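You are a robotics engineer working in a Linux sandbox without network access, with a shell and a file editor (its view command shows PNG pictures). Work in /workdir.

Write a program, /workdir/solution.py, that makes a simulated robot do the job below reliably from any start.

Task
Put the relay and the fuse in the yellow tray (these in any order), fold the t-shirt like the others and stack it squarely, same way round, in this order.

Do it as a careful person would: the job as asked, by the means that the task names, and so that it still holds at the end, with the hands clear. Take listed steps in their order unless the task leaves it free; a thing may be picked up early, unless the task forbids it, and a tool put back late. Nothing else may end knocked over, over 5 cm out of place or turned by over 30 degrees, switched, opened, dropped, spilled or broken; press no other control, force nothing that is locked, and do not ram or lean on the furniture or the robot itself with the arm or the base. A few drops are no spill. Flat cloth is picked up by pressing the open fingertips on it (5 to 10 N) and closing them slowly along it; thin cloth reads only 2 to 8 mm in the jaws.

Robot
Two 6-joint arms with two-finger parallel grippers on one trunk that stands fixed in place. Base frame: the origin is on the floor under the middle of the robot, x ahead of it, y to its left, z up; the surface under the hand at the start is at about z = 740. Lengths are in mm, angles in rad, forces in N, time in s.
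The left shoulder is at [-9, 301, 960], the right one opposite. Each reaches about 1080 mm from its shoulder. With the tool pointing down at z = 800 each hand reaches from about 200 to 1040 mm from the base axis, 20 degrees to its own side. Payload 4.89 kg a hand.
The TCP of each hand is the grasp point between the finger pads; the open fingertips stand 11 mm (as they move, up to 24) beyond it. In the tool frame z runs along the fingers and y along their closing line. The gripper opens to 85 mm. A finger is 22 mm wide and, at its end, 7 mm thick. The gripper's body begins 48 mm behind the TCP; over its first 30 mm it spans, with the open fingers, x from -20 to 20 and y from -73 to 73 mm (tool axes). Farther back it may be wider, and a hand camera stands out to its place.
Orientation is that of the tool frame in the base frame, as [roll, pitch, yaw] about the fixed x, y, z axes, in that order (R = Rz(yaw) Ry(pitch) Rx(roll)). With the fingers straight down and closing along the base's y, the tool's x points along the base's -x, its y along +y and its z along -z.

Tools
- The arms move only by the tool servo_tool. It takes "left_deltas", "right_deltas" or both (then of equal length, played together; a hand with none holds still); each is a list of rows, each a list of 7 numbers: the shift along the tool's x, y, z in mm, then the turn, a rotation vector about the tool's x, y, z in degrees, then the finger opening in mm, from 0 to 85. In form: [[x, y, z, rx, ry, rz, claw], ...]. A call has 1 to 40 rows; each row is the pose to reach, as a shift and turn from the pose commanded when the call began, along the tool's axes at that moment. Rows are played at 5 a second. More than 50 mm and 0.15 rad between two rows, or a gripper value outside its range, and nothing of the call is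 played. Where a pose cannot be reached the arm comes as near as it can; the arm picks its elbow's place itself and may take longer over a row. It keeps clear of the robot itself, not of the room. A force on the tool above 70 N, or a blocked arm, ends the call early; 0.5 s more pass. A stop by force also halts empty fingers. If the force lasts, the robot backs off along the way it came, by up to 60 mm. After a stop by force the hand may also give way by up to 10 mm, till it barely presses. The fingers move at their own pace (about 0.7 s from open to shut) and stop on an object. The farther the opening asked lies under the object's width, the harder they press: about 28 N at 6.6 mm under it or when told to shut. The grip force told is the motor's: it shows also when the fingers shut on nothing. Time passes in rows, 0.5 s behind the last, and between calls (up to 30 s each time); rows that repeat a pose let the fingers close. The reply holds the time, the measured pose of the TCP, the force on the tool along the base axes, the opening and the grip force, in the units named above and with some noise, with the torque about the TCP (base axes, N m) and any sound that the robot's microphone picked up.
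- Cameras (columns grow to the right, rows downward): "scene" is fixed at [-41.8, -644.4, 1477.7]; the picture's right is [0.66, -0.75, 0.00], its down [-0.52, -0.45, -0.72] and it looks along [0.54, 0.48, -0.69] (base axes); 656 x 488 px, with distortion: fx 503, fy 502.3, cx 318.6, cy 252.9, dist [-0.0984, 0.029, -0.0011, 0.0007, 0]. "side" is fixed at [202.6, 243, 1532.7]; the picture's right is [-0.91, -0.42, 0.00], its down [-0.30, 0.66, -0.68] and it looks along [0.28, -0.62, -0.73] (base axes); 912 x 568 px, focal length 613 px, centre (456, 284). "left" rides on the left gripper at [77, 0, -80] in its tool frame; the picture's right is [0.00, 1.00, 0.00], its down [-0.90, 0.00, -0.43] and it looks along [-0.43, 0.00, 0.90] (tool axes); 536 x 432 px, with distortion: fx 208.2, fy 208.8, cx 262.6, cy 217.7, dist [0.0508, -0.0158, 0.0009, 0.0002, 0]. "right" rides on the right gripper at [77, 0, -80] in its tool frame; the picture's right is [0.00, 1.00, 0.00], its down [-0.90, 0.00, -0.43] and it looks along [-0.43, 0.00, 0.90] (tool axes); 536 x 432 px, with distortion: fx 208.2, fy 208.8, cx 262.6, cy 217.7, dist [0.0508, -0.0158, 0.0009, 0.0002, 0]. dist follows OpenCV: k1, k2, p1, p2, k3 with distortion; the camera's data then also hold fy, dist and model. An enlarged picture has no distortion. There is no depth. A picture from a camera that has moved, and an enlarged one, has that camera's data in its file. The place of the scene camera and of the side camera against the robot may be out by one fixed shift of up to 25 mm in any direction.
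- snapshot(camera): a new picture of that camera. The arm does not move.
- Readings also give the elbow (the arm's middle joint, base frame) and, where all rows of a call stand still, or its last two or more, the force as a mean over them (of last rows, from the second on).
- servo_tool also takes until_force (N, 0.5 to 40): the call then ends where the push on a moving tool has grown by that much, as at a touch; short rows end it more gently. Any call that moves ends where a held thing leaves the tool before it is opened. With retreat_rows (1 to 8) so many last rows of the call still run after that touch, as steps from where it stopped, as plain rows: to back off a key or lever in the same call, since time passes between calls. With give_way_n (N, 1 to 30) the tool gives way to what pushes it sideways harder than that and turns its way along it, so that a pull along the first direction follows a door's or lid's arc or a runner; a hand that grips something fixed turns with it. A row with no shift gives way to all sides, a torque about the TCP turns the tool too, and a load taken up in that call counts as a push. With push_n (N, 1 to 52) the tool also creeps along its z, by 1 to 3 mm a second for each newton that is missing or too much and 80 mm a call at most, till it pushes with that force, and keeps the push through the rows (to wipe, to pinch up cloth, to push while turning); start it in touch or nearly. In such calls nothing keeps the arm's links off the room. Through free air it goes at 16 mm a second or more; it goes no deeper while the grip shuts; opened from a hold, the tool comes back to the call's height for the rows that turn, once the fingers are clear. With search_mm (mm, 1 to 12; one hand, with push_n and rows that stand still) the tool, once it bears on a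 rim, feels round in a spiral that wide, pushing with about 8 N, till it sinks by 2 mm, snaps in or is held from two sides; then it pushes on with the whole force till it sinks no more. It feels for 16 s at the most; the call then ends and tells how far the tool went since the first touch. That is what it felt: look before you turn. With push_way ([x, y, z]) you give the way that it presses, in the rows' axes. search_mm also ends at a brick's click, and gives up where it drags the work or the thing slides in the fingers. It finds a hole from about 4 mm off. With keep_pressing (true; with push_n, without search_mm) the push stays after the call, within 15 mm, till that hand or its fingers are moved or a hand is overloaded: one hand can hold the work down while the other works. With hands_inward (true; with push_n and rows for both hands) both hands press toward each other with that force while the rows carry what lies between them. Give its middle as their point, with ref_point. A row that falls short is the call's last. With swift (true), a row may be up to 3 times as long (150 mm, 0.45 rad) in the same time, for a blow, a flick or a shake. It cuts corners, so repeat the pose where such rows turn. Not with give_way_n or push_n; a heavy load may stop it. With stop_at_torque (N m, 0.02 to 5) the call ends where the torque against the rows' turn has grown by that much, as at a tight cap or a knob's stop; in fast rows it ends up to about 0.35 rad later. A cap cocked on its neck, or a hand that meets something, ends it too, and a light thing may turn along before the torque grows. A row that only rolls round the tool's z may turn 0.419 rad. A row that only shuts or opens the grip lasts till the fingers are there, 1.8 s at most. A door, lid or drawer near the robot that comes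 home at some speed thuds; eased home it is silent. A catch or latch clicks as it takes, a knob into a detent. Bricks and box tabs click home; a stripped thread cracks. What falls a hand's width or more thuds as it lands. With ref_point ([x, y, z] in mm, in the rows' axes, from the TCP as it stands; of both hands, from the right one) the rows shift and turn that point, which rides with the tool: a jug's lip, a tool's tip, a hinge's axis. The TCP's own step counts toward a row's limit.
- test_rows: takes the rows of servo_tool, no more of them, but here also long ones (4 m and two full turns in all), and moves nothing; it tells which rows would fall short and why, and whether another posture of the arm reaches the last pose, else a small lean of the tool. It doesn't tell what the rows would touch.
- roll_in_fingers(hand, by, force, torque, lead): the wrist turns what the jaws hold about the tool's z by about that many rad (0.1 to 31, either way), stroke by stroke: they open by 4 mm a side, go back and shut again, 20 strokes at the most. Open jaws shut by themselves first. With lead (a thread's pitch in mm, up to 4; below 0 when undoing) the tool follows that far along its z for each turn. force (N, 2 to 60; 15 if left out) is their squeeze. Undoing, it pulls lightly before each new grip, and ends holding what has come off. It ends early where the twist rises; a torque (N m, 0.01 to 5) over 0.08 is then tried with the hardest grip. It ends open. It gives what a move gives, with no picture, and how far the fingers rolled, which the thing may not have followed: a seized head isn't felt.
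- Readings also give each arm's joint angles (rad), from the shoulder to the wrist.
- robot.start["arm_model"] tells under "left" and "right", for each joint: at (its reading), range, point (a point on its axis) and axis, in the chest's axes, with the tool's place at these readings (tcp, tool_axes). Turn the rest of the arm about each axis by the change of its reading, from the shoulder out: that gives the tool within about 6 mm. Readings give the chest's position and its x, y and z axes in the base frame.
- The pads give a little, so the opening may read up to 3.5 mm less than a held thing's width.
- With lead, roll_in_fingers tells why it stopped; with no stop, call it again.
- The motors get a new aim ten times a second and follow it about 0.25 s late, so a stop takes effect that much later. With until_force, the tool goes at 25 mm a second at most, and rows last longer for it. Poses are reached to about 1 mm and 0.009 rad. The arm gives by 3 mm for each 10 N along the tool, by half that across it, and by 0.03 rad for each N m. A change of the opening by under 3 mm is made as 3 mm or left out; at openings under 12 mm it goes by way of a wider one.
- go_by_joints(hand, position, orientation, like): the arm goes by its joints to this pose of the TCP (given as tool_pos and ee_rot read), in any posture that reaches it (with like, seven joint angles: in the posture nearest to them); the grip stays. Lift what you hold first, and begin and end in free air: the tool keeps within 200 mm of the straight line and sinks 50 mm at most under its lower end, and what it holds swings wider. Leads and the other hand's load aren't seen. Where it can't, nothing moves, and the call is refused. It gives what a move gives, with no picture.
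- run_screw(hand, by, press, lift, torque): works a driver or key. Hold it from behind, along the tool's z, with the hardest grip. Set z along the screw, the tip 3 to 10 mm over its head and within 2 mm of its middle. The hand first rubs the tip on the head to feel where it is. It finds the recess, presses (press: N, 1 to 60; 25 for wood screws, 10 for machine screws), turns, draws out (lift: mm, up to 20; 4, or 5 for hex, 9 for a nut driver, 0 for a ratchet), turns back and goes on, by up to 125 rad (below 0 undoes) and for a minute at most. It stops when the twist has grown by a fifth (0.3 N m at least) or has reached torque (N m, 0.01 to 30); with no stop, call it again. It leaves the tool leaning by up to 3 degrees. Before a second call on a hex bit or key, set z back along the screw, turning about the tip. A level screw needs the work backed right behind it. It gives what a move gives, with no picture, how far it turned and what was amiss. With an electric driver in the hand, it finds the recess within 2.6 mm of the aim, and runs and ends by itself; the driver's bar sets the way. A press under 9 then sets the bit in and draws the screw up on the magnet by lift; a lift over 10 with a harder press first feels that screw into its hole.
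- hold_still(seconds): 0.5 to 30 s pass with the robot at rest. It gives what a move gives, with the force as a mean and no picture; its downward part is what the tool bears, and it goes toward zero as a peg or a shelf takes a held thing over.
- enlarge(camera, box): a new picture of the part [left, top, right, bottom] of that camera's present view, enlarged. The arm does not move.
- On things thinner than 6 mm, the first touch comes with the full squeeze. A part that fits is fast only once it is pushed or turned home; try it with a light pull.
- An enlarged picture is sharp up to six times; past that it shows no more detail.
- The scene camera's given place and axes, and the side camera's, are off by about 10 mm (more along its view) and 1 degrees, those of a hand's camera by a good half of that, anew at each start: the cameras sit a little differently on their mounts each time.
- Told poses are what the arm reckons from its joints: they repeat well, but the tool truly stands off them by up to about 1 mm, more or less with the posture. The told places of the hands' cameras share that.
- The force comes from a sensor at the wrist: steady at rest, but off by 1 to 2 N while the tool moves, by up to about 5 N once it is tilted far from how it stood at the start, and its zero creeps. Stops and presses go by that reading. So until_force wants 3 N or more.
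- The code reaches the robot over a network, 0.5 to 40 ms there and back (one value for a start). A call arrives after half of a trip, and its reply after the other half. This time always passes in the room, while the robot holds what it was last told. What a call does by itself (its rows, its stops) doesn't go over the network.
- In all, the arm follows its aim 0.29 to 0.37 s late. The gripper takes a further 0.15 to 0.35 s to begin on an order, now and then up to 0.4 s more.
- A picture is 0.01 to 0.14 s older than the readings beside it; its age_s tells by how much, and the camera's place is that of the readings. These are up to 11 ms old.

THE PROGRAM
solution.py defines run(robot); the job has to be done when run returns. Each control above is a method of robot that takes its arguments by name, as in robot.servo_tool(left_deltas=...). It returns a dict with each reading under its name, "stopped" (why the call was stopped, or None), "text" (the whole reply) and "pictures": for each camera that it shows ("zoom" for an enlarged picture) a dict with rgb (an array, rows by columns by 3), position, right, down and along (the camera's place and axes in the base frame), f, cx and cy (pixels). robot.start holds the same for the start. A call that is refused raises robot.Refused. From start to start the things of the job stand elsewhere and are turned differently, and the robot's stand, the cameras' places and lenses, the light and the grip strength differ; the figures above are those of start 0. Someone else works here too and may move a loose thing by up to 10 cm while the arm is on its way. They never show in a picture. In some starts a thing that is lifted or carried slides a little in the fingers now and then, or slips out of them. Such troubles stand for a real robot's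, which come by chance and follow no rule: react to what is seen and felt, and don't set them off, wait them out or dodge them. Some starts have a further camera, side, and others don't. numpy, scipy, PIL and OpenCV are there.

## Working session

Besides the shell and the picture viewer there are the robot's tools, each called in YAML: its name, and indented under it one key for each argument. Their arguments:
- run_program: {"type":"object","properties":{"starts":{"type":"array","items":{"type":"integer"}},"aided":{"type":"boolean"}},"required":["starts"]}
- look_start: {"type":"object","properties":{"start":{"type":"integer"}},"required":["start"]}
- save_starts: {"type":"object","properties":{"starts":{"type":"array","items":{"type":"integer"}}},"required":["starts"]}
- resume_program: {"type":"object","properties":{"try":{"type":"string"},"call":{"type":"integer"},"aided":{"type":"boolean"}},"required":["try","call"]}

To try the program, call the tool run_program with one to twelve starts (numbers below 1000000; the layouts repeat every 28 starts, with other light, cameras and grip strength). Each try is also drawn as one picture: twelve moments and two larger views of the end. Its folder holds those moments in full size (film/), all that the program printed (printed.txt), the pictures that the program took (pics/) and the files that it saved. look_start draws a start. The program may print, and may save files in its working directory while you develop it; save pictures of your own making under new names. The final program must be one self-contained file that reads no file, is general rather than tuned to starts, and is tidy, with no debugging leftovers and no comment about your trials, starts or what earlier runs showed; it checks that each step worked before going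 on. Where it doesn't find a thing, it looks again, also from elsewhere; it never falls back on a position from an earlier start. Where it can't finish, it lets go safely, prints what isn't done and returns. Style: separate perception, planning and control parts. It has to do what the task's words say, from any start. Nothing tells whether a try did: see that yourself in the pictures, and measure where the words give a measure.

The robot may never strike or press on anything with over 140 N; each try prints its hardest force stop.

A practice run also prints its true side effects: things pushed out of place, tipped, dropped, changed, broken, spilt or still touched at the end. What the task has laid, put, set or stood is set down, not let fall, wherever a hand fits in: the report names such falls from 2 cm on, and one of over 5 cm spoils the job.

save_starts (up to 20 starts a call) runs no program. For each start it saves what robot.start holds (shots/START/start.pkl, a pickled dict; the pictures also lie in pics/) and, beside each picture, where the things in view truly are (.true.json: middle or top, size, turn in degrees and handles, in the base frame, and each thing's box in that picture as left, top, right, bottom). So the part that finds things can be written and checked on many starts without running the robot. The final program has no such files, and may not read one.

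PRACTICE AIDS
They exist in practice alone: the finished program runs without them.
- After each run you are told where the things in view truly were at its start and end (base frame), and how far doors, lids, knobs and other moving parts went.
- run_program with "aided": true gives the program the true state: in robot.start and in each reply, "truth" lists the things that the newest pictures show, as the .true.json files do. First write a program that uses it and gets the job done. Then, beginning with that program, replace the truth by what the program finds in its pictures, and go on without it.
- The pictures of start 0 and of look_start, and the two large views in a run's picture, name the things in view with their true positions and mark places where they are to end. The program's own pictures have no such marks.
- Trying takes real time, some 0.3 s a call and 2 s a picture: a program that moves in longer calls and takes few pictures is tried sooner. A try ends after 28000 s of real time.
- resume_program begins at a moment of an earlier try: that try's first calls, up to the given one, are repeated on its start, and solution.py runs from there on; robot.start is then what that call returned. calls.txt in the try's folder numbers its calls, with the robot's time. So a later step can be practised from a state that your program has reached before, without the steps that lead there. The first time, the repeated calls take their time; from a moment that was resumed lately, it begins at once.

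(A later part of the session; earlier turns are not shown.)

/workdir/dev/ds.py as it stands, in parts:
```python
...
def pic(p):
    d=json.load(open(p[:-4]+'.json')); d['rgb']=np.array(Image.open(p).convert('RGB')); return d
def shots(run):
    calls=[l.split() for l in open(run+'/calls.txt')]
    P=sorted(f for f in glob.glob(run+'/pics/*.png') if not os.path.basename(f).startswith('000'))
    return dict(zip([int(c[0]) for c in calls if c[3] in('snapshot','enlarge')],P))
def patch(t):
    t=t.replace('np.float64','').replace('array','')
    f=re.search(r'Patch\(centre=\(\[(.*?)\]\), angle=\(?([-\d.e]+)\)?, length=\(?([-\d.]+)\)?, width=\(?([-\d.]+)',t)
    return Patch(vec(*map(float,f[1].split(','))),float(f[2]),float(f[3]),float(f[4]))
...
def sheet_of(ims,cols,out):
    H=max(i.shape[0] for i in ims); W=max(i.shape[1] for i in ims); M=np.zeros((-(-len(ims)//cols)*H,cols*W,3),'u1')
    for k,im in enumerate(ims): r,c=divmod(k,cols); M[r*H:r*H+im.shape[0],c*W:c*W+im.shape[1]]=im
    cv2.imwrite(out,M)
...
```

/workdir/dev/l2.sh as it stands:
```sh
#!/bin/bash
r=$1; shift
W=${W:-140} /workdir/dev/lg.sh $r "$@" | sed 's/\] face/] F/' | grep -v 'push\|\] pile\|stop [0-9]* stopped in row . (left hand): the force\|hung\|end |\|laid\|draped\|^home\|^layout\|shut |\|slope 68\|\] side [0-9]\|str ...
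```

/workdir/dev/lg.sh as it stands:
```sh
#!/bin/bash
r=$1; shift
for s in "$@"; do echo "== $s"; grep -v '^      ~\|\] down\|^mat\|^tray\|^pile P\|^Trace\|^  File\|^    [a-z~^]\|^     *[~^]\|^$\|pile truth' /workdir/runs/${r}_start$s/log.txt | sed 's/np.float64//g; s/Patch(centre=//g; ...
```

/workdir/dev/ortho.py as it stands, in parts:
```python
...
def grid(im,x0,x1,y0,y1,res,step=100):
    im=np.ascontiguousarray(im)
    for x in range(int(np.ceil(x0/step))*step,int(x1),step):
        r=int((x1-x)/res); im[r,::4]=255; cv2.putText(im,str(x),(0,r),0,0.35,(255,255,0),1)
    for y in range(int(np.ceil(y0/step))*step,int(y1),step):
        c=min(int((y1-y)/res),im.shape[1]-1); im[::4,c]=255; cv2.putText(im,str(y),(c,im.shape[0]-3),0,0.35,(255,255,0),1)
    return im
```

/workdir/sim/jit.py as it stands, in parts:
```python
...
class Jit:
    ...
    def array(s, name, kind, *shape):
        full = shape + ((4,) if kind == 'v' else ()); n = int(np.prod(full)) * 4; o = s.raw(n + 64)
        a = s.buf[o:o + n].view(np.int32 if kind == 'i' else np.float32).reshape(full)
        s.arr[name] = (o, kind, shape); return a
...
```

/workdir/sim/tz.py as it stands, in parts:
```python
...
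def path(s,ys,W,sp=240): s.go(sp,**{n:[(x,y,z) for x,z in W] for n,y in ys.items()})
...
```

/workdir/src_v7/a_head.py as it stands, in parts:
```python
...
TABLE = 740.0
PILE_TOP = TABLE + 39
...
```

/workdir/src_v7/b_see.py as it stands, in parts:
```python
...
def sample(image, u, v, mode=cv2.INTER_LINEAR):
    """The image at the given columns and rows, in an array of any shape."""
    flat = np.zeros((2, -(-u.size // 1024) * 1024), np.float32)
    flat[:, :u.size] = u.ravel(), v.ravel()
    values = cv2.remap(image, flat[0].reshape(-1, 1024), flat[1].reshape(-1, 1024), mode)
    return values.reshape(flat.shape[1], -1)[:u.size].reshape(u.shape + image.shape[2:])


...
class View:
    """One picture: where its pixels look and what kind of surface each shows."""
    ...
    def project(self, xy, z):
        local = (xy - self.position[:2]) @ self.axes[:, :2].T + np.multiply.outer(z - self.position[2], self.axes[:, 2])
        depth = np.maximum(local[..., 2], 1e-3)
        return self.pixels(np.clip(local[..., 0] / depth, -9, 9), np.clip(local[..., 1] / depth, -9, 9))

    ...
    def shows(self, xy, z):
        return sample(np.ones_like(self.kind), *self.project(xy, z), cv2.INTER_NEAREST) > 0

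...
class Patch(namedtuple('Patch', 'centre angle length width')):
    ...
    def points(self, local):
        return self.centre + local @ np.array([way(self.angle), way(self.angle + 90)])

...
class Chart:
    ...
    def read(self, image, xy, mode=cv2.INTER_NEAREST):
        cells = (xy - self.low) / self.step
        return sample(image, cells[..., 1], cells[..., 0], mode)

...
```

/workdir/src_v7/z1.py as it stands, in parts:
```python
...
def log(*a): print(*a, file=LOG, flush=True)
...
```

```bash
cd /workdir && cat src/d2_plan.py; cat dev/ds.py dev/ends.py dev/pt.py dev/pv.py
```

```text
# ======================================================================================
# Planning: handling the shirt
# ======================================================================================
HANG = TABLE + 810
TIP = 24.0
SWAYS = np.array([(0.0, 0.0)] + [lean * way(a) for lean, step in ((10, 60), (21, 36), (33, 30)) for a in range(0, 360, step)])
# A line of cloth that two hands hold: its middle, direction and height, the fingers' lean, and how steeply it falls.
Bar = namedtuple('Bar', 'middle angle z lean slope', defaults=[(0.0, 0.0), 0.0])


def pinch_pose(arm, xy, closing, gap, floor, wall, prefer=None):
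    """The most upright pose with both open fingertips on a spot, closing along an angle if the arm can."""
    wanted = nearest_yaw(arm, xy, closing, -35.0 * arm.side if prefer is None else prefer)
    options = [(yaw, lean) for yaw in np.linspace(wanted, arm.heading(xy), 7) for lean in range(-38, 39, 2)]
    poses = np.array([pose(xy - fingertip(gap) * way(lean)[1] * way(yaw),
                           floor + 2 + vec(fingertip(gap), 11) @ abs(way(lean)), yaw, gap, lean * way(yaw))
                      for yaw, lean in options])
    length, (room, links) = arm.stretch(poses[:, :3], poses[:, LEAN]), arm.shape(poses)
    good = (length < arm.FARTHEST - 6) & (length > arm.NEAREST + 3) & (room > 0) & (wall_room(links, wall) > 0)
    cost = np.where(good, [abs(lean) + 0.35 * abs(yaw - wanted) for yaw, lean in options], np.inf)
    return poses[np.argmin(cost)] if good.any() else None


def tip_offset(lean):
    """From the TCP to the tips of the shut fingers."""
    tilt = np.radians(norm(lean, axis=-1, keepdims=True))
    return TIP * np.concatenate([unit(lean) * np.sin(tilt), -np.cos(tilt)], -1)


def bar_of(held):
    """The line from the first hand's fingertips to the second's, and its length."""
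    a, b = (p[:3] + tip_offset(p[LEAN]) for p in held.values())
    return Bar((a + b)[:2] / 2, angle_of(b - a), (a + b)[2] / 2), norm((b - a)[:2])


def carried(arms, held, course, wall, stretch=0.0):
    """Waypoints by which two hands take the line between them along a course, leaning to keep clear of each other."""
    start, length = bar_of(held)
    legs, last = {h: [] for h in held}, {h: np.zeros(2) for h in held}
    for bar in course:
        poses, costs, links = [], [], []
        for (hand, p), end in zip(held.items(), (-0.5, 0.5)):
            out, down = end * (length + stretch) * way(bar.slope)
            tips = pose(bar.middle + out * way(bar.angle), bar.z - down + TIP, p[YAW] + wrap(bar.angle - start.angle), 0, bar.lean)
            tried = arms[hand].leaned(tips + np.pad(SWAYS, ((0, 0), (4, 1))))
            tried[:, :3] -= tip_offset(tried[:, LEAN]) + TIP * UP
            room, shape = own_room(arms[hand], tried, wall)
            poses.append(tried)
            links.append(shape)
            costs.append(4 * np.maximum(0, 12 - room) + norm(tried[:, LEAN] - bar.lean, axis=1) + 0.6 * norm(SWAYS - last[hand], axis=1))
        cost = np.add.outer(*costs)
        for count in (1, 400):
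            i, j = np.unravel_index(np.argsort(cost, None)[:count], cost.shape)
            squeeze = np.maximum(0, 45 - link_distance(links[0][i], links[1][j]))
            if not squeeze.any():
                break
        best = np.argmin(cost[i, j] + 3 * squeeze)
        for hand, tried, k in zip(held, poses, (i[best], j[best])):
            legs[hand].append(tried[k])
            last[hand] = SWAYS[k]
    return legs


def lifted(start, top):
    """The course from a line on the table up to one in the air: straight up at first, then over."""
    turn, rise = wrap(top.angle - start.angle), top.z - start.z
    return [Bar(start.middle + k * (top.middle - start.middle), start.angle + k * turn, start.z + rise * h)
            for k, h in ((0, 0.1), (0.05, 0.4), (0.3, 0.75), (0.65, 0.97), (1, 1))]


def reared(start, length, top, slope):
    """The same, but the line's first end rises ahead of the other, so that cloth which lies across it slides off."""
    foot, turn = start.middle + length / 2 * way(start.angle), wrap(top.angle - start.angle)
    course = [Bar(foot - length / 2 * way(s)[0] * way(start.angle), start.angle, start.z + rise + length / 2 * way(s)[1], slope=s)
              for s, rise in ((0.1 * slope, 25), (0.45 * slope, 30), (0.8 * slope, 35), (slope, 70))]
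    middle = (course[-1].middle + top.middle) / 2
    return course + [Bar(middle, start.angle + turn / 2, top.z - 0.4 * length * way(0.6 * slope)[1], slope=0.6 * slope), top]


def draped(end, ahead, profile, tilt):
    """The course that lays down what hangs from a line; the profile is (distance before the end, height above it)."""
    last = len(profile) - 1
    return [Bar(end.middle - before * ahead, end.angle, end.z + height, -tilt * ahead * max(0, 1 - (last - i) / 2))
            for i, (before, height) in enumerate(profile)]


class Lane:
    """The free part of the mat between the tray and the pile, and how the arms reach it."""

    def __init__(self, arms, near, wall, tray, pile, room):
        self.arms, self.near, self.wall, self.tray, self.pile, self.room = arms, near, wall, tray, pile, room
        self.left, self.right = tray.corners()[:, 1].min(), pile.corners()[:, 1].max() + 10

    def middle(self, right_room, left_room):
        """The y nearest to the robot's middle that leaves so much room to the pile and to the tray."""
        low, high = self.right + right_room, self.left - left_room
        return np.clip(-70.0, low, high) if low < high else (low + high) / 2

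    def depth(self, right, left):
        """The x up to which the mat is free between two y's."""
        xs = np.arange(self.near + 395, self.wall, 10)
        free = self.room(np.stack(np.meshgrid(xs, np.linspace(right, left, 25)), -1)).min(0) > 35
        return xs[max(0, np.logical_and.accumulate(free).sum() - 1)]

    def floor(self, xy):
        return PILE_TOP if self.pile.outside(xy) < 70 else TABLE

    def pinch(self, hand, xy, closing, gap, floor=TABLE, prefer=None):
        return pinch_pose(self.arms[hand], xy, closing, gap, floor, self.wall, prefer)

    def reach(self, ys, z, lean):
        """The least and the greatest x at which the hands reach their y's at a height, leaning so far at most."""
        xs = np.arange(150.0, self.wall - 55, 10)
        good = np.ones(len(xs), bool)
        for hand, y in ys.items():
            arm = self.arms[hand]
            poses = np.array([pose((x, y), z, 0, 0) for x in xs])
            poses[:, YAW] = arm.heading(poses)
            poses = arm.leaned(poses)
            good &= (arm.shape(poses)[0] > 5) & (norm(poses[:, LEAN], axis=1) <= lean)
        if not good.any():
            raise Trouble('the hands do not both reach the free part of the mat')
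        run = xs[blobs(good[None], 1)[0][0]]
        return run[0], run[-1]

    def within_reach(self, bar, length):
        """A line along y, moved along x as far as the hands need it."""
        ys = {h: bar.middle[1] + SIDE[h] * length / 2 for h in HANDS}
        return bar._replace(middle=vec(np.clip(bar.middle[0], *self.reach(ys, bar.z + TIP, 60)), bar.middle[1]))

    def hold(self, points, closing, gap, floor, plan):
        """How two hands best pinch two spots and take them along the course that a plan makes of their line."""
        options = []
        for order in (HANDS, HANDS[::-1]):
            choices = [[self.pinch(h, xy, closing, gap, floor, prefer) for prefer in (-88, 88)] for h, xy in zip(order, points)]
            for pair in itertools.product(*([p for p in c if p is not None] for c in choices)):
                held = dict(zip(order, pair))
                if spare_room(self.arms, {h: p[None] for h, p in held.items()}, self.wall) < -12:
                    continue
                legs = carried(self.arms, held, sum(plan(*bar_of(held)), []), self.wall)
                paths = densify(self.arms, {h: [shifted(p, 100), p] + legs[h] for h, p in held.items()}, 45.0)
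                room = spare_room(self.arms, paths, self.wall)
                effort = sum(norm(p[-1, LEAN]) + norm(held[h][LEAN]) + abs(p[:, YAW] - self.arms[h].heading(p)).max() / 12
                             for h, p in paths.items())
                options.append((3 * min(room, 30) - effort, room, held))
        return max(options, key=lambda o: o[0], default=(-np.inf, -np.inf, None))

    def trail(self, hand):
        """Where the low end of the shirt comes down from a hand, and where that hand goes to draw it out."""
        arm, other = self.arms[hand], self.arms[OTHER[hand]]
        spots = Chart((self.near + 95, self.right + 50), (self.near + 480, self.left - 50), 25.0).xy.reshape(-1, 2)
        aloft = arm.shape(arm.leaned(np.array([pose(xy, HANG, arm.heading(xy), 0) for xy in spots])))[0]
        taken = norm(spots - other.base[:2], axis=1)
        options = []
        for turn in range(-40, 81, 20):
            ends = spots + 330 * way(arm.side * (90 + turn))
            line = np.linspace(spots, ends, 5)
            free = np.min([self.tray.outside(line).min(0) - 110, self.pile.outside(line).min(0) - 60,
                           line[3, :, 0] - self.near - 80, self.left - line[3, :, 1],
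                           self.room(line).min(0) - 60, self.wall - 170 - ends[:, 0], 4 * (aloft - 2),
                           taken - 400, 900 - taken, norm(ends - arm.base[:2], axis=1) - 330], 0)
            score = np.minimum(free, 30) - abs(turn) / 4 - norm((spots + ends) / 2 - (560, -60), axis=1) / 25
            options.append((score.max(), spots[np.argmax(score)], ends[np.argmax(score)]))
        return max(options, key=lambda o: o[0])[1:]

    def side_course(self, start, length, sense, slope):
        """Hangs the shirt from one side and lays it flat, away from the robot (sense 1) or toward it (-1)."""
        y = self.middle(385, 380) - 250 + length / 2
        ys = {h: y + SIDE[h] * length / 2 for h in HANDS}
        low, high = self.reach(ys, TABLE + 35, 30)
        if sense > 0:
            x = min(high, self.wall - 100, self.depth(y - 330, y + 330) - 20, np.clip(895, self.near + 395, max(820, self.near + 455)))
        else:
            x = max(low, self.near + 25)
        profile = [(575, 565), (430, 400), (300, 265), (160, 125), (62, 42), (0, 0)]
        end = Bar(vec(x, y), 90.0 - 3.5 * (sense > 0), TABLE + 12)
        course = [self.within_reach(bar, length) for bar in draped(end, vec(sense, 0), profile, 0)]
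        return reared(start, length, course[0], slope) if slope else lifted(start, course[0]), course[1:]

    def tuck_course(self, start, _, short):
        """Lifts the flat shirt by a line across it and lays it down over its hem, which points toward the tray."""
        y = min(self.left - 42, start.middle[1] + 320) - short
        profile = [(358, 330), (280, 245), (175, 138), (72, 46), (0, 0)]
        course = draped(Bar(vec(start.middle[0], y), 0.0, TABLE + 16), vec(0, 1), profile, 20)
        return lifted(start, course[0]), course[1:]

    def stack_course(self, start, offset):
        """Hangs the shirt from a side fold and lays it on the pile there and back, so that both sides go under."""
        pile = self.pile
        end = Bar(pile.point(offset, -122), pile.angle + 180, PILE_TOP + 26)
        profile = [(40, 520), (55, 470), (270, 262), (165, 150), (100, 75), (45, 28), (0, 0)]
        course = draped(end, -way(pile.angle + 90), profile, 30)
        return lifted(start, course[0]), course[1:]

    def stack_strain(self, centres, angles):
        """How hard it is for the hands to lay the shirt on a pile at these poses."""
        frames = np.exp(1j * angles)
        left, right = (complex(*self.arms[h].base[:2]) for h in HANDS)
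        far = np.maximum(abs(centres + frames * (-160 + 142j) - left), abs(centres + frames * (-160 - 128j) - left) + 15)
        near = abs(centres + frames * (95 - 128j) - right)
        crossed = abs(centres + frames * (-160 - 128j) - right)
        overhang = self.near - centres.real + abs(frames.real) * PACKET[0] / 2 + abs(frames.imag) * PACKET[1] / 2
        askew = abs(wrap(np.degrees(angles) + 85))
        return sum(weight * np.maximum(0, excess) for weight, excess in (
            (0.4, far - 930), (2, far - 1015), (1, 370 - near), (0.4, 430 - crossed), (2, 340 - crossed),
            (0.35, overhang), (2.5, askew - 15)))
import sys,re,glob,os,pickle,json
import numpy as np, cv2
from PIL import Image
exec(''.join(open('/workdir/src/'+f).read() for f in ('a_head.py','b_see.py','b2_cloth.py')))
def pic(p):
    d=json.load(open(p[:-4]+'.json')); d['rgb']=np.array(Image.open(p).convert('RGB')); return d
def shots(run):
    calls=[l.split() for l in open(run+'/calls.txt')]
    P=sorted(f for f in glob.glob(run+'/pics/*.png') if not os.path.basename(f).startswith('000'))
    return dict(zip([int(c[0]) for c in calls if c[3] in('snapshot','enlarge')],P))
def patch(t):
    t=t.replace('np.float64','').replace('array','')
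    f=re.search(r'Patch\(centre=\(\[(.*?)\]\), angle=\(?([-\d.e]+)\)?, length=\(?([-\d.]+)\)?, width=\(?([-\d.]+)',t)
    return Patch(vec(*map(float,f[1].split(','))),float(f[2]),float(f[3]),float(f[4]))
def items(runs):
    for run in runs:
        S=shots(run); L=open(run+'/log.txt').read().split('\n'); last='heap'; k=0; laid=None
        for i,l in enumerate(L):
            if l.startswith('mat '): mat=patch(l)
            if l.startswith('tray '): tray=patch(l)
            if l.startswith('home '): pile=patch(l)
            m=re.match(r'\[#(\d+) [^\]]*\] (.*)',l)
            if not m: continue
            n,t=int(m[1]),m[2]; w=t.split()
            if t.startswith('pile Patch'): pile=patch(t)
            if w[0]=='draped': last='spread'
            if w[0]=='laid': last='S1'; laid=[[float(x) for x in re.search(h+r' (-?\d+) (-?\d+) ',t).groups()] for h in 'LR']
            if w[0]=='TROUBLE': last='heap'
            if w[0]=='collar':
                ps=[S[j] for j in (n-1,n) if j in S]
                tr=np.array([[float(x) for x in q.split(',')] for q in L[i+1].split()[1:6]]) if L[i+1].strip().startswith('~') else None
                z=S.get(n+1); z=z if z and 'zoom' in z else None
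                yield dict(name=run.split('/')[-1].replace('_start',':')[1:]+'/%d'%k,pics=ps,zoom=z,mat=mat,pile=pile,tray=tray,last=last,laid=laid,truth=tr)
            if w[0] in('end','tip','collar','tucked','stacked') or (w[0] in('side','tuck') and w[1] not in('hung','laid')): k+=1
def load(runs):
    out=[]
    for it in items(runs):
        if len(it['pics'])<2: continue
        vs=[]
        for p in it['pics']:
            e=View(pic(p)).mount_error(); vs.append(View(pic(p),np.zeros(4) if e is None else e))
        it['views']=vs; it['sheet']=Sheet(vs,it['mat'],it['pile']); out.append(it)
    return out
def draw(it,lines=(),marks=(),text=''):
    sheet,views,level=it['sheet'],it['views'],TABLE+5
    ims=[sample(v.rgb,*v.project(sheet.xy,level)) for v in views]; im=ims[0]
    k0,k1=(v.kinds(sheet.xy,level) for v in views)
    use=((sheet.xy[...,1]<(views[0].position[1]+views[1].position[1])/2)&(k1!=0))|(k0==0); im[use]=ims[1][use]
    im=np.clip(im*.88,0,255).astype('u1')[::-1,::-1,::-1].copy(); H,W=sheet.mask.shape
    px=lambda p: np.round(np.c_[W-1-(p[:,1]-sheet.low[1])/sheet.step,H-1-(p[:,0]-sheet.low[0])/sheet.step]).astype('i4')
    for pts,col in lines: cv2.polylines(im,[px(np.array(pts))],False,col,1,cv2.LINE_AA)
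    for m in marks: cv2.circle(im,tuple(int(x) for x in px(np.array([m]))[0]),4,(0,255,0),2,cv2.LINE_AA)
    if it['truth'] is not None:
        for i,c in enumerate(it['truth']): cv2.putText(im,'0123n'[i],tuple(int(x) for x in px(np.array([c[:2]]))[0]+(-4,4)),0,.45,(0,0,0),1)
    im=im[15:,25:360].copy(); cv2.putText(im,it['name']+' '+text,(3,13),0,.45,(0,0,0),3); cv2.putText(im,it['name']+' '+text,(3,13),0,.45,(255,255,255),1); return im
def sheet_of(ims,cols,out):
    H=max(i.shape[0] for i in ims); W=max(i.shape[1] for i in ims); M=np.zeros((-(-len(ims)//cols)*H,cols*W,3),'u1')
    for k,im in enumerate(ims): r,c=divmod(k,cols); M[r*H:r*H+im.shape[0],c*W:c*W+im.shape[1]]=im
    cv2.imwrite(out,M)
if __name__=='__main__':
    D=load(sorted(glob.glob('/workdir/runs/01[89]_*')))
    print(len(D),{k:sum(d['last']==k for d in D) for k in('heap','spread','S1')})
    sheet_of([draw(d) for d in D if d['last']=='spread' and (d['name'].startswith('18') or d['name'].startswith('19:27'))],6,'/workdir/view/a.jpg')
import sys,re,glob,os
sys.path.insert(0,'/workdir/dev')
from t_end import *
def shots(run):
    calls=[l.split() for l in open(run+'/calls.txt')]
    P=sorted(f for f in glob.glob(run+'/pics/*.png') if not os.path.basename(f).startswith('000'))
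    return dict(zip([int(c[0]) for c in calls if c[3] in('snapshot','enlarge')],P))
ims=[]
for s in sys.argv[2:]:
    run='/workdir/runs/%s_start%s'%(sys.argv[1],s); S=shots(run); L=open(run+'/log.txt').read().split('\n'); F=None; P=None
    for i,l in enumerate(L):
        m=re.match(r'\[#(\d+) [^\]]*\] (.*)',l)
        if not m: continue
        n,t=int(m[1]),m[2]
        f=re.search(r'Patch\(centre=\(\[(.*?)\]\), angle=\(?([-\d.]+)',t)
        def loc(F):
            if not L[i+1].strip().startswith('~'): return ''
            c=np.array([[float(x) for x in w.split(',')] for w in L[i+1].split()[1:6]]); return ' '.join('%.0f,%.0f'%tuple(p) for p in F.local(c[:,:2]))
        if t.startswith('flat?'): flat=t[:90]
        if t.startswith('pile P'): P=Patch(vec(*map(float,f[1].split(','))),float(f[2]),372,286)
        if t.startswith('tucked'): F=Patch(vec(*map(float,f[1].split(','))),float(f[2]),0,0); tk=t[t.index('width=0)')+9:]+loc(F)
        if t.startswith('shut'): sh=t
        if t.startswith('stacked'):
            if 'pile truth' in L[i+2]: c=eval(L[i+2].split('truth')[1])[0]; P=Patch(vec(*c[0]),c[1],372,286)
            print(s,flat,'\n  ',tk,'\n  ',sh,'\n  ',t[:70],loc(Patch(P.point(186,0),P.angle+180,0,0)))
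            z=[p for k,p in S.items() if n-3<=k<=n and 'zoom' in p][-1]; im=top(z,P,PILE_TOP+14,m=60)[:,:406]; im=im.copy(); cv2.putText(im,'%s #%d'%(s,n),(4,16),0,.6,(0,0,0),2); ims.append(im)
while len(ims)%4: ims.append(ims[0]*0)
cv2.imwrite('/workdir/view/a.jpg',np.vstack([np.hstack(ims[i:i+4]) for i in range(0,len(ims),4)]))
import sys; sys.path.insert(0,'/workdir/dev')
from ds import *
for run in sorted(glob.glob('/workdir/runs/01[89]_*')+glob.glob('/workdir/runs/020_*')):
    L=open(run+'/log.txt').read().split('\n'); P=None
    for i,l in enumerate(L):
        if '] pile Patch' in l and 'pile truth' in L[i+1]: P=patch(l); T=eval(L[i+1].split('truth')[1])
        if '] stacked' in l and P and 'pile truth' in L[i+2]:
            T2=eval(L[i+2].split('truth')[1]); c=np.array([[float(x) for x in w.split(',')] for w in L[i+1].split()[1:6]])
            print(run[-11:],'before',[ (P.local(vec(*t[0])).round().tolist(),round(wrap(t[1]-P.angle,180))) for t in T],'after',[P.local(vec(*t[0])).round().tolist() for t in T2],'neck',P.local(c[4,:2]).round(),l.split('stacked')[1][:26])
import sys; sys.path.insert(0,'/workdir/dev')
from ds import *
ims=[]
for run in sys.argv[1:]:
    run='/workdir/runs/'+run; S=shots(run); L=open(run+'/log.txt').read().split('\n'); k=0
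    for i,l in enumerate(L):
        m=re.match(r'\[#(\d+) [^\]]*\] (.*)',l)
        if not m: continue
        n,t=int(m[1]),m[2]
        if t.startswith('pile P'): P=patch(t); pn=n; T=eval(L[i+1].split('truth')[1]) if 'pile truth' in L[i+1] else []
        if t.startswith('stacked') and k<1:
            k+=1; v=View(pic(S[pn])); g=Chart((-246,-203),(246,203),1.0).xy[::-1,::-1]; im=np.clip(sample(v.rgb,*v.project(P.points(g),PILE_TOP))*.9,0,255).astype('u1')[...,::-1].copy()
            px=lambda xy:np.round((246,203)-P.local(xy))[...,::-1].astype('i4')
            cv2.polylines(im,[px(P.corners())],True,(255,255,0))
            for q in T[:1]: cv2.polylines(im,[px(Patch(vec(*q[0]),q[1],372,286).corners())],True,(0,0,255))
            cv2.circle(im,tuple(int(x) for x in px(v.position[:2])),5,(0,255,0),2)
            cv2.putText(im,'%s #%d h%.0f'%(run.split('start')[1],n,v.position[2]-PILE_TOP),(4,16),0,.6,(0,0,0),2); ims.append(im)
sheet_of(ims,4,'/workdir/view/a.jpg')
```

```bash
cd /workdir && python3 dev/pv.py 021_start100 021_start101 021_start104 021_start106 020_start20 020_start7 019_start5 019_start15 && ls runs | tr '\n' ' ' && ls shots | tr '\n' ' '
```

```text
003_start7 004_start0 004_start10 004_start11 004_start12 004_start13 004_start15 004_start17 004_start2 004_start20 004_start3 004_start5 004_start8 005_start18 005_start20 005_start22 005_start24 005_start6 005_start7 006_start18 006_start20 006_start22 006_start24 006_start6 006_start7 007_start20 007_start22 007_start6 008_start6 009_start20 010_start16 010_start18 010_start22 010_start23 010_start24 010_start6 011_start0 011_start1 011_start10 011_start11 011_start2 011_start3 011_start4 011_start5 011_start6 011_start7 011_start8 011_start9 012_start12 012_start13 012_start14 012_start15 012_start16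 012_start17 012_start18 012_start19 012_start20 012_start21 012_start22 012_start23 013_start16 013_start18 013_start2 013_start22 013_start24 013_start6 014_start18 015_start2 016_start18 016_start2 016_start6 017_start16 017_start18 017_start2 017_start22 017_start23 017_start7 018_start14 018_start16 018_start18 018_start19 018_start22 018_start26 019_start12 019_start15 019_start2 019_start27 019_start5 019_start6 020_start0 020_start20 020_start21 020_start4 020_start7 020_start9 021_start100 021_start101 021_start102 021_start103 021_start104 021_start105 021_start106 021_start107 021_start108 021_start109 021_start110 021_start111 0 1 10 11 12 13 14 15 16 17 18 19 2 20 21 22 23 24 25 26 27 3 4 5 6 7 8 9 
```

View /workdir/view/a.jpg

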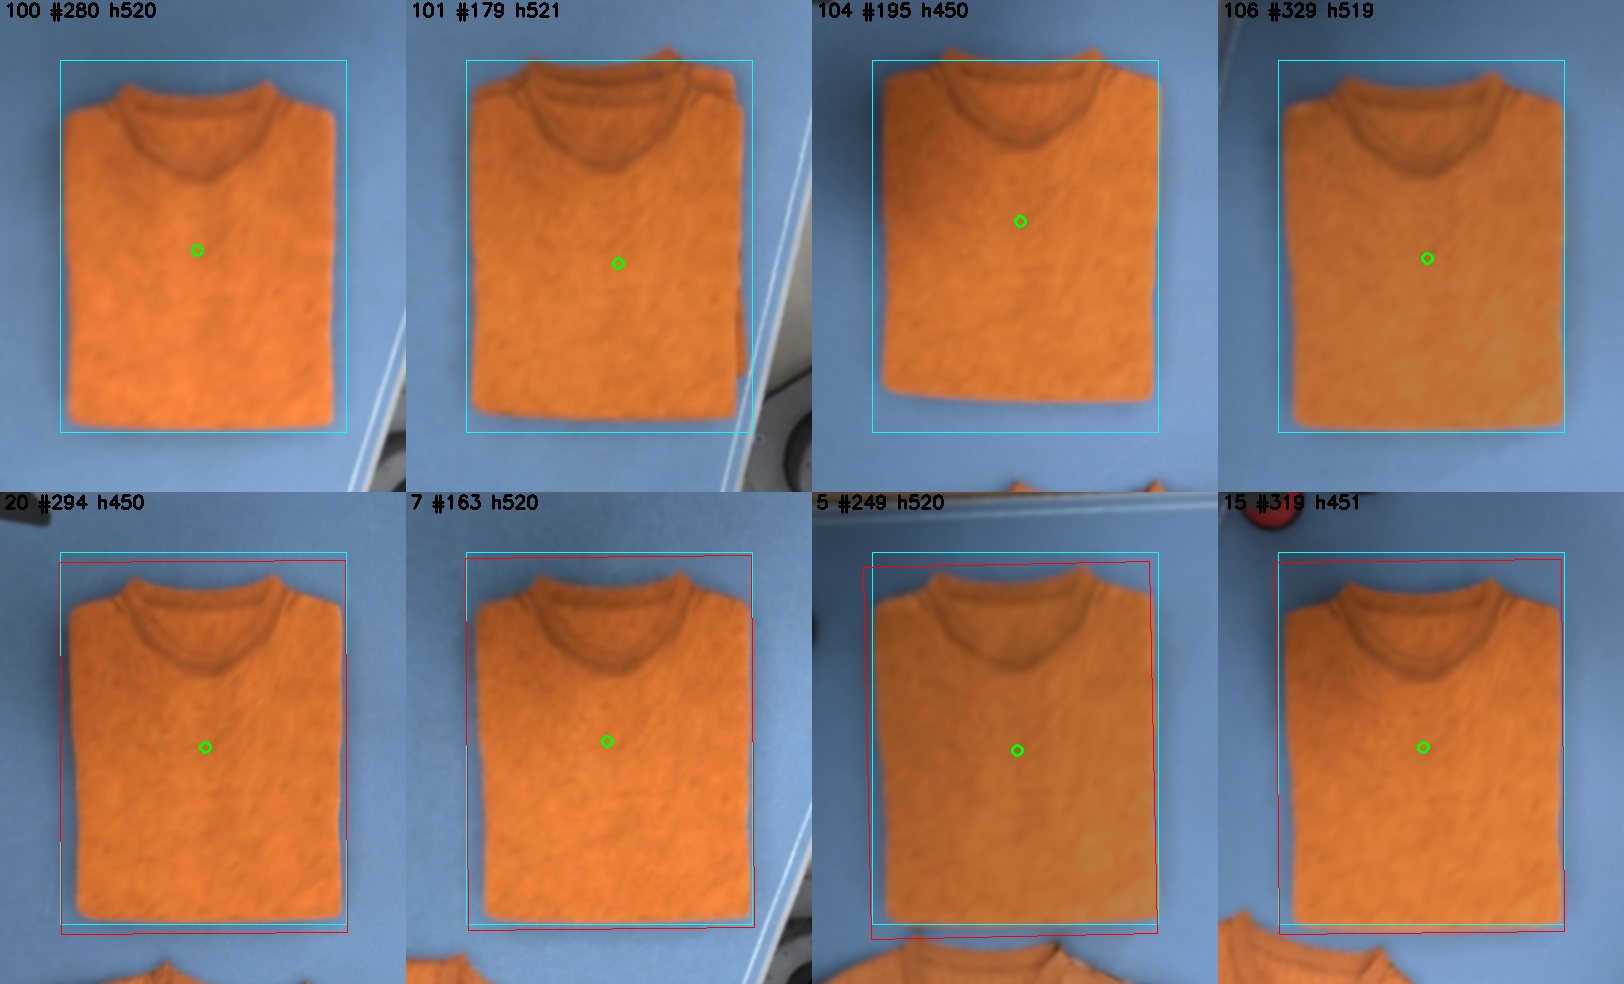

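```bash
cd /workdir && W=170 dev/l2.sh 021 103 | cut -c1-170 | head -120; grep -n "TROUBLE" -A12 runs/021_start103/log.txt | grep -v "^--" | cut -c1-160 | head -60
```

```text
== 103
[#6 t=3.8 r9] DONE the whole job |
[#34 t=38.2 r62] DONE putting the relay and the fuse in the tray |
[#39 t=42.3 r71] berth ([720., 475.]), 0.0 |
[#43 t=49.3 r81] tray held | L 689 245 773 0 0 0 F-0,0,-0 g2.6
[#45 t=51.7 r87] tray set | L 720 414 773 0 0 0 F-0,0,-1 g2.6
[#49 t=57.3 r95] tray ([719.7, 479.7]), 0.2 |
[#49 t=57.3 r95] DONE setting the tray aside |
[#59 t=67.9 r120] collar 0.38 45900 ([ 784.1, -322. ]), (112.2) |
[#89 t=122.5 r1377] collar 0.39 221409 ([592.5, 320. ]), (-91.4) |
[#89 t=122.5 r1377] flank 0.34 85 |
[#89 t=122.5 r1377] anew 0.39 -91 corner 0.76 [906.8 303.8] |
[#89 t=122.5 r1377] tip left |
[#110 t=155.9 r1963] collar 0.66 210942 ([ 763.2, -176.6]), (137.0) |
[#111 t=155.9 r1964] F True 0.0456 |
[#125 t=179.7 r2420] collar 0.66 283995 ([ 654.3, -288.1]), (90.1) |
[#126 t=179.7 r2421] F True 0.0504 |
[#126 t=179.7 r2421] flat? 0.0 [679.5 661.5 645. ] [236. 218.] [-219.5 -230. ] crease 0.079 |
 stop 133 stopped in row 6 (right hand): the force on the tool changed by as much as was asked; the commanded pose now lies on the row's line, as far along as t
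[#141 t=204.8 r2810] collar 0.68 288486 ([ 672.9, -287.7]), (91.6) |
[#142 t=204.8 r2811] F True 0.0503 |
[#142 t=204.8 r2811] flat? 0.5 [655.5 669. 681. ] [236. 228.5] [-200. -221.] crease 0.011 |
[#155 t=226.4 r3096] tucked 0.61 ([656.9, 33. ]), (89.2) [352.5 363. 364.5] crease 0.010 |
[#175 t=269.2 r3170] tucked 0.61 ([655.1, 32.5]), (89.1) [354. 361.5 363. ] crease 0.018 |
[#191 t=291.1 r3511] stacked [-21.8 -4.7 2.9 6.4] bulge 18 neck 0.032 crease 0.000 |
[#192 t=291.1 r3513] TROUBLE cloth sticks out of the stack |
[#226 t=351.9 r4058] collar 0.33 61848 ([635.9, 293.7]), (-53.9) |
[#226 t=351.9 r4058] tip right |
[#259 t=404.1 r5089] collar 0.40 228573 ([613.9, 243.6]), (-102.3) |
[#259 t=404.1 r5089] flank 0.45 82 |
[#259 t=404.1 r5090] anew 0.40 -102 corner 0.46 [878.4 174.9] |
[#259 t=404.1 r5090] tip right |
[#280 t=438.9 r5547] collar 0.41 213318 ([755.3, 184. ]), (-152.8) |
[#280 t=438.9 r5547] flank 0.34 90 |
[#280 t=438.9 r5547] anew 0.41 -153 corner 0.74 [ 854.9 -142.6] |
[#280 t=438.9 r5547] tip left |
[#304 t=474.2 r6040] collar 0.69 213264 ([ 781.7, -180.4]), (138.4) |
[#305 t=474.2 r6041] F True 0.0550 |
 stop 310 stopped in row 6 (right hand): the force on the tool changed by as much as was asked; the commanded pose now lies on the row's line, as far along as t
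[#318 t=497.7 r6389] collar 0.72 275652 ([ 653.3, -294.9]), (86.9) |
[#319 t=497.7 r6390] F True 0.0529 |
[#319 t=497.7 r6390] flat? 0.0 [666. 657. 648.] [231.5 227. ] [-198.5 -206. ] crease 0.015 |
[#332 t=521.9 r6683] tucked 0.64 ([668.4, 25.8]), (91.2) [361.5 361.5 354. ] crease 0.021 |
[#347 t=552.8 r6736] TROUBLE the pile is not to be seen |
[#362 t=577.1 r6777] TROUBLE the pile is not to be seen |
[#366 t=582.0 r6785] collar 0.59 165042 ([674.9, 22.5]), (91.6) |
[#367 t=582.0 r6786] F False 0.0062 |
[#367 t=582.0 r6786] side None |
[#367 t=582.0 r6786] anew 0.59 92 corner 0.56 [941.1 87.3] |
[#367 t=582.0 r6786] tip right |
[#388 t=618.0 r7257] collar 0.58 177714 ([ 622.8, -202.1]), (131.2) |
[#389 t=618.0 r7259] F False 0.0059 |
[#389 t=618.0 r7259] side None |
[#389 t=618.0 r7259] anew 0.58 131 corner 0.43 [643.6 296.5] |
[#389 t=618.0 r7259] tip right |
[#425 t=671.0 r9026] collar 0.45 107586 ([583.1, 67.5]), (-157.8) |
[#425 t=671.0 r9026] anew 0.45 -158 corner 0.63 [ 679.2 -316.2] |
[#425 t=671.0 r9026] tip right |
[#464 t=723.8 r9904] collar 0.69 199782 ([740.4, 245.9]), (-135.8) |
[#464 t=723.8 r9904] flank 0.30 105 |
[#464 t=723.8 r9904] anew 0.69 -136 corner 0.48 [694.9 289.3] |
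[#464 t=723.8 r9904] tip right |
[#485 t=758.6 r10765] collar 0.41 181809 ([788.9, 161.7]), (-146.3) |
[#485 t=758.6 r10765] flank 0.21 65 |
[#485 t=758.6 r10765] anew 0.41 -146 corner 0.79 [843.5 49. ] |
[#485 t=758.6 r10765] tip left |
[#507 t=793.4 r11223] collar 0.73 212535 ([ 752. , -221.5]), (132.3) |
[#508 t=793.4 r11225] F False 0.0070 |
[#522 t=817.9 r11547] collar 0.59 292743 ([ 565.2, -316.2]), (90.4) |
[#523 t=817.9 r11548] F True 0.0522 |
[#537 t=841.7 r11811] collar 0.70 295965 ([ 640.1, -309.9]), (87.8) |
[#538 t=841.7 r11812] F True 0.0454 |
[#538 t=841.7 r11812] flat? 1.0 [681. 679.5 675. ] [239. 240.5] [-212. -215.] crease 0.007 |
 stop 543 stopped in row 6 (right hand): the force on the tool changed by as much as was asked; the commanded pose now lies on the row's line, as far along as t
[#550 t=865.6 r12037] tucked 0.61 ([632.4, 7. ]), (88.3) [355.5 366. 366. ] crease 0.006 |
[#557 t=872.2 r12050] TROUBLE the pile is not to be seen |
[#561 t=877.0 r12058] collar 0.55 162945 ([631.2, 2.7]), (88.2) |
[#562 t=877.0 r12059] F True 0.0634 |
[#562 t=877.0 r12059] side None |
[#562 t=877.0 r12059] anew 0.55 88 corner 0.45 [756.7 374.8] |
[#562 t=877.0 r12059] tip right |
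 stop 595 stopped in row 15 (left hand): the force on the tool changed by as much as was asked; the commanded pose now lies on the row's line, as far along as t
[#602 t=935.8 r13233] collar 0.46 160578 ([553.8, -88.1]), (128.0) |
[#602 t=935.8 r13233] anew 0.46 128 corner 0.62 [817.2 -70.5] |
[#602 t=935.8 r13233] tip right |
[#623 t=971.9 r13730] collar 0.67 188631 ([731.6, -68.1]), (150.0) |
[#624 t=971.9 r13731] F False 0.0059 |
[#624 t=971.9 r13731] side None |
[#624 t=971.9 r13731] anew 0.67 150 corner 0.65 [773.2 337.9] |
[#624 t=971.9 r13731] tip right |
[#646 t=1007.8 r14227] collar 0.69 192708 ([ 725.8, -244.9]), (128.2) |
[#647 t=1007.8 r14228] F True 0.0471 |
[#662 t=1032.7 r14433] collar 0.65 287145 ([ 639.1, -303.1]), (86.6) |
[#663 t=1032.7 r14434] F True 0.0431 |
[#663 t=1032.7 r14434] flat? 1.0 [682.5 676.5 666. ] [237.5 227. ] [-207.5 -210.5] crease 0.003 |
 stop 669 stopped in row 6 (right hand): the force on the tool changed by as much as was asked; the commanded pose now lies on the row's line, as far along as t
[#676 t=1056.9 r14668] tucked 0.58 ([642.3, 17.9]), (89.1) [352.5 358.5 354. ] crease 0.028 |
[#690 t=1089.2 r14719] tucked 0.59 ([642.3, 17.9]), (89.1) [355.5 358.5 357. ] crease 0.035 |
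[#706 t=1112.4 r14970] stacked [-19.4 1.2 2.8 6.4] bulge 21 neck 0.018 crease 0.000 |
[#707 t=1112.4 r14971] TROUBLE cloth sticks out of the stack |
[#708 t=1115.2 r14973] NOT DONE folding and stacking the shirt: it does not come to lie neatly |
[#728 t=1160.9 r15161] DONE putting the pile back |
[#728 t=1160.9 r15161] DONE folding and stacking the shirt |
[#734 t=1171.4 r15174] tray held | L 720 418 773 0 0 0 F1,1,1 g2.6
[#736 t=1173.9 r15180] tray set | L 689 244 773 0 0 0 F1,-0,-1 g2.6
[#740 t=1179.6 r15190] tray ([688.2, 308.1]), 0.3 |
[#740 t=1179.6 r15190] DONE putting the tray back |
[#742 t=1180.7 r15192] DONE keeping the relay and the fuse in the tray |
[#744 t=1183.5 r15196] DONE drawing the hands back |
[#745 t=1183.5 r15197] END |
81:[#192 t=291.1 real=3513] TROUBLE cloth sticks out of the stack |
82-Traceback (most recent call last):
83-  File "solution.py", line 1992, in fold_and_stack
84-    return self.attempt()
85-           ~~~~~~~~~~~~^^
86-  File "solution.py", line 1986, in attempt
87-    self.inspect()
88-    ~~~~~~~~~~~~^^
89-  File "solution.py", line 1960, in inspect
90-    raise Trouble('cloth sticks out of the stack')
91-<run_path>.Trouble: cloth sticks out of the stack
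92-
93-[#201 t=302.6 real=3618] down | R 658 -417 805 107 -0 0 F-1,-1,5 g65.7
162:[#347 t=552.8 real=6736] TROUBLE the pile is not to be seen |
163-Traceback (most recent call last):
164-  File "solution.py", line 1992, in fold_and_stack
165-    return self.attempt()
166-           ~~~~~~~~~~~~^^
167-  File "solution.py", line 1984, in attempt
168-    self.pile.slide(self.lane.stack_strain, self.room_beside(sheet))
169-    ~~~~~~~~~~~~~~~^^^^^^^^^^^^^^^^^^^^^^^^^^^^^^^^^^^^^^^^^^^^^^^^^
170-  File "solution.py", line 1525, in slide
171-    self.sight()
172-    ~~~~~~~~~~^^
173-  File "solution.py", line 1506, in sight
174-    raise Trouble('the pile is not to be seen')
178:[#362 t=577.1 real=6777] TROUBLE the pile is not to be seen |
179-Traceback (most recent call last):
180-  File "solution.py", line 1992, in fold_and_stack
181-    return self.attempt()
182-           ~~~~~~~~~~~~^^
183-  File "solution.py", line 1981, in attempt
184-    if self.pile.clear_lane(self.lane.left - 770, self.room_beside(sheet)):
185-       ~~~~~~~~~~~~~~~~~~~~^^^^^^^^^^^^^^^^^^^^^^^^^^^^^^^^^^^^^^^^^^^^^^^
186-  File "solution.py", line 1540, in clear_lane
187-    self.slide(strain, room)
188-    ~~~~~~~~~~^^^^^^^^^^^^^^
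189-  File "solution.py", line 1525, in slide
190-    self.sight()
299:[#557 t=872.2 real=12050] TROUBLE the pile is not to be seen |
300-Traceback (most recent call last):
301-  File "solution.py", line 1992, in fold_and_stack
302-    return self.attempt()
303-           ~~~~~~~~~~~~^^
304-  File "solution.py", line 1984, in attempt
305-    self.pile.slide(self.lane.stack_strain, self.room_beside(sheet))
306-    ~~~~~~~~~~~~~~~^^^^^^^^^^^^^^^^^^^^^^^^^^^^^^^^^^^^^^^^^^^^^^^^^
307-  File "solution.py", line 1512, in slide
308-    self.sight()
309-    ~~~~~~~~~~^^
310-  File "solution.py", line 1506, in sight
311-    raise Trouble('the pile is not to be seen')
390:[#707 t=1112.4 real=14971] TROUBLE cloth sticks out of the stack |
391-Traceback (most recent call last):
392-  File "solution.py", line 1992, in fold_and_stack
393-    return self.attempt()
394-           ~~~~~~~~~~~~^^
395-  File "solution.py", line 1986, in attempt
396-    self.inspect()
397-    ~~~~~~~~~~~~^^
```

```bash
cd /workdir && cat > dev/kv.py <<'EOF'
import sys; sys.path.insert(0,'/workdir/dev')
from ds import *
COL=np.array([(0,0,0),(200,120,60),(40,130,255),(0,255,255),(0,0,255),(255,255,255)],'u1')
ims=[]
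for a in sys.argv[1:]:
    run,ns=a.split(':'); run='/workdir/runs/'+run; S=shots(run)
    for n in ns.split(','):
        k=max(j for j in S if j<=int(n) and ('left' in S[j] or 'right' in S[j]))
        p=pic(S[k]); v=View(p); im=np.hstack([p['rgb'][...,::-1],COL[v.kind]]); im=cv2.resize(im,None,fx=.75,fy=.75,interpolation=cv2.INTER_AREA)
        cv2.putText(im,'%s #%d'%(run.split('start')[1],k),(4,16),0,.6,(255,255,255),2); ims.append(im)
sheet_of(ims,2,'/workdir/view/a.jpg')
EOF
python3 dev/kv.py 021_start103:342,344,346,361,556,188
```

```text
(no output)
```

View /workdir/view/a.jpg

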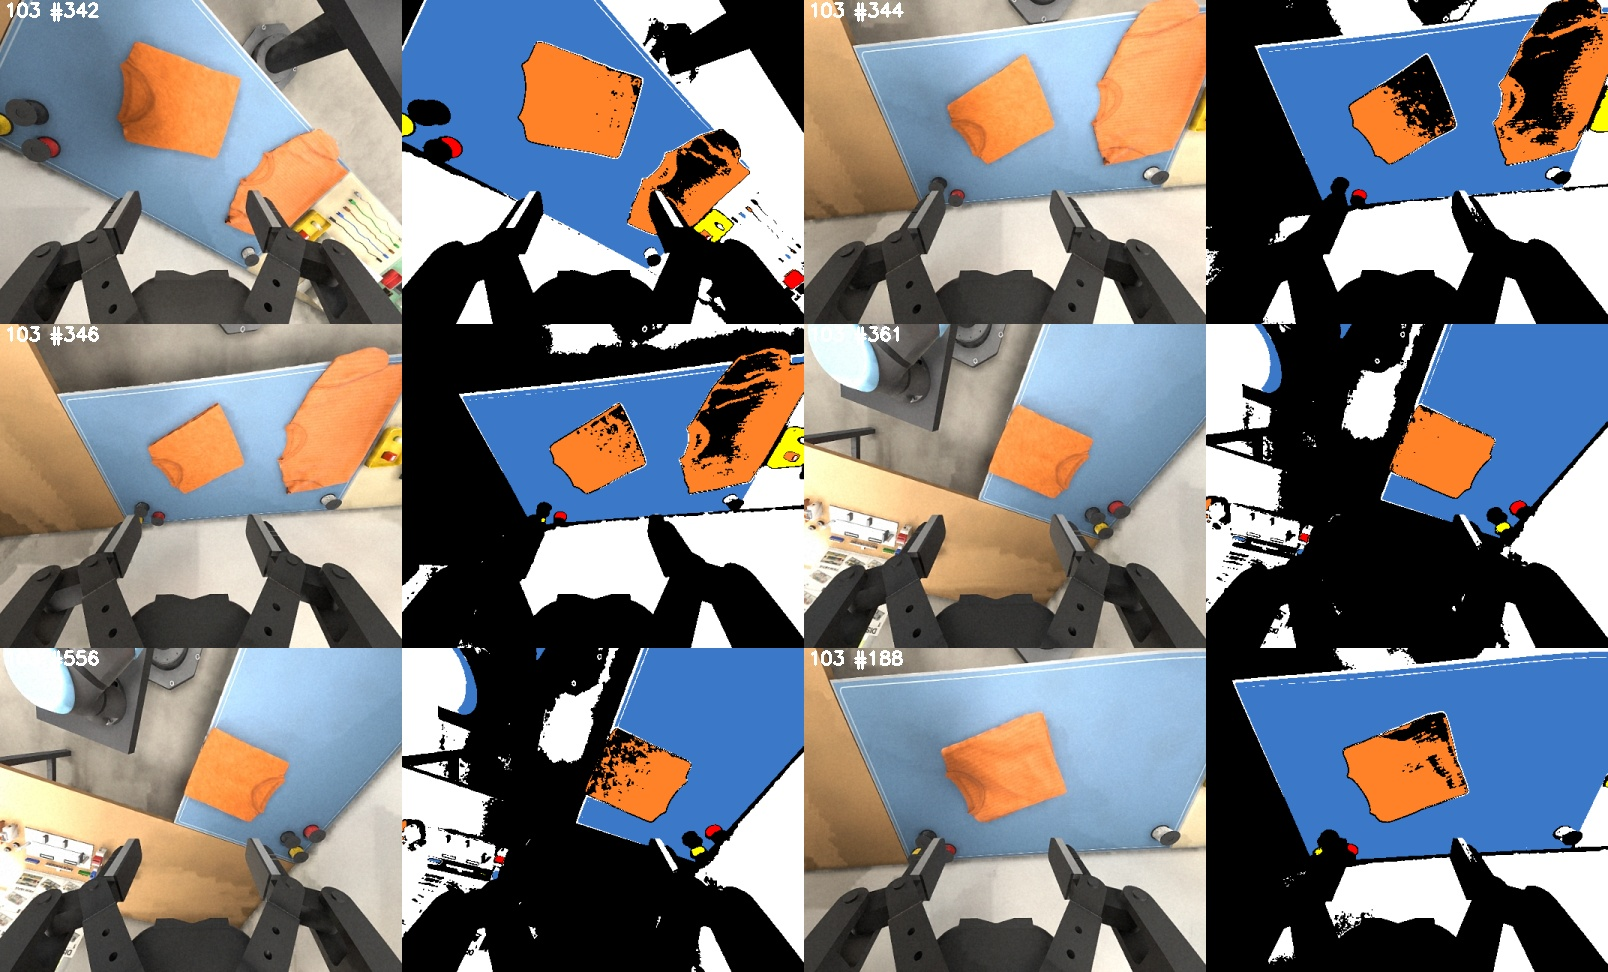

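```bash
cd /workdir && cat > dev/cs.py <<'EOF'
import sys; sys.path.insert(0,'/workdir/dev')
from ds import *
import matplotlib; matplotlib.use('Agg'); import matplotlib.pyplot as plt
fig,ax=plt.subplots(2,2,figsize=(16,11)); ax=ax.ravel(); rng=np.random.default_rng(0)
for run in sorted(glob.glob('/workdir/runs/01[89]_*')+glob.glob('/workdir/runs/02*')):
    S=shots(run); L=open(run+'/log.txt').read().split('\n'); k=0
    for l in L:
        if l.startswith('mat '): mat=patch(l)
        if l.startswith('tray '): tray=patch(l)
        m=re.match(r'\[#(\d+) [^\]]*\] (.*)',l)
        if not m: continue
        n,t=int(m[1]),m[2]; sets=[]
        if t.startswith('pile P') and k<8:
            k+=1; P=patch(t); sets=[('r',P.points(rng.uniform(-1,1,(60,2))*(120,110)),PILE_TOP),('g',np.c_[rng.uniform(-300,250,60),rng.uniform(-750,-640,60)]+mat.centre,TABLE)]
        if t.startswith('tucked'):
            P=patch(t); sets=[('m',P.points(rng.uniform(-1,1,(100,2))*(130,150)+(180,0)),TABLE+8)]
        if t.startswith('tray P'):
            P=patch(t); sets=[('y',P.points(rng.uniform(-1,1,(60,2))*(70,50)),TABLE+15)]
        if not sets or n not in S: continue
        p=pic(S[n]); v=View(p); raw=cv2.GaussianBlur(p['rgb'].astype('f4'),(0,0),.6)
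        for c,xy,z in sets:
            ok=v.shows(xy,z); xy=xy[ok]
            if not len(xy): continue
            a=sample(v.rgb,*v.project(xy,z)); r=sample(raw,*v.project(xy,z)); h,s,val=cv2.cvtColor(a[None]/255,cv2.COLOR_RGB2HSV)[0].T
            clip=r[:,0]>243
            ax[0].plot(h[~clip],s[~clip],'.',c=c,ms=2); ax[1].plot(h[clip],s[clip],'.',c=c,ms=2); ax[2].plot(h,r[:,0],'.',c=c,ms=2)
            h2,s2,_=cv2.cvtColor(r[None]/255,cv2.COLOR_RGB2HSV)[0].T; ax[3].plot(h2,s2,'.',c=c,ms=2)
for i,a in enumerate(ax):
    a.set_xlim(5,70); a.grid()
    if i!=2: a.set_ylim(.2,1)
plt.tight_layout(); plt.savefig('/workdir/view/a.jpg',dpi=95)
EOF
python3 dev/cs.py
```

```text
Traceback (most recent call last):
  File "/workdir/dev/cs.py", line 3, in <module>
    import matplotlib; matplotlib.use('Agg'); import matplotlib.pyplot as plt
    ^^^^^^^^^^^^^^^^^
ModuleNotFoundError: No module named 'matplotlib'
```

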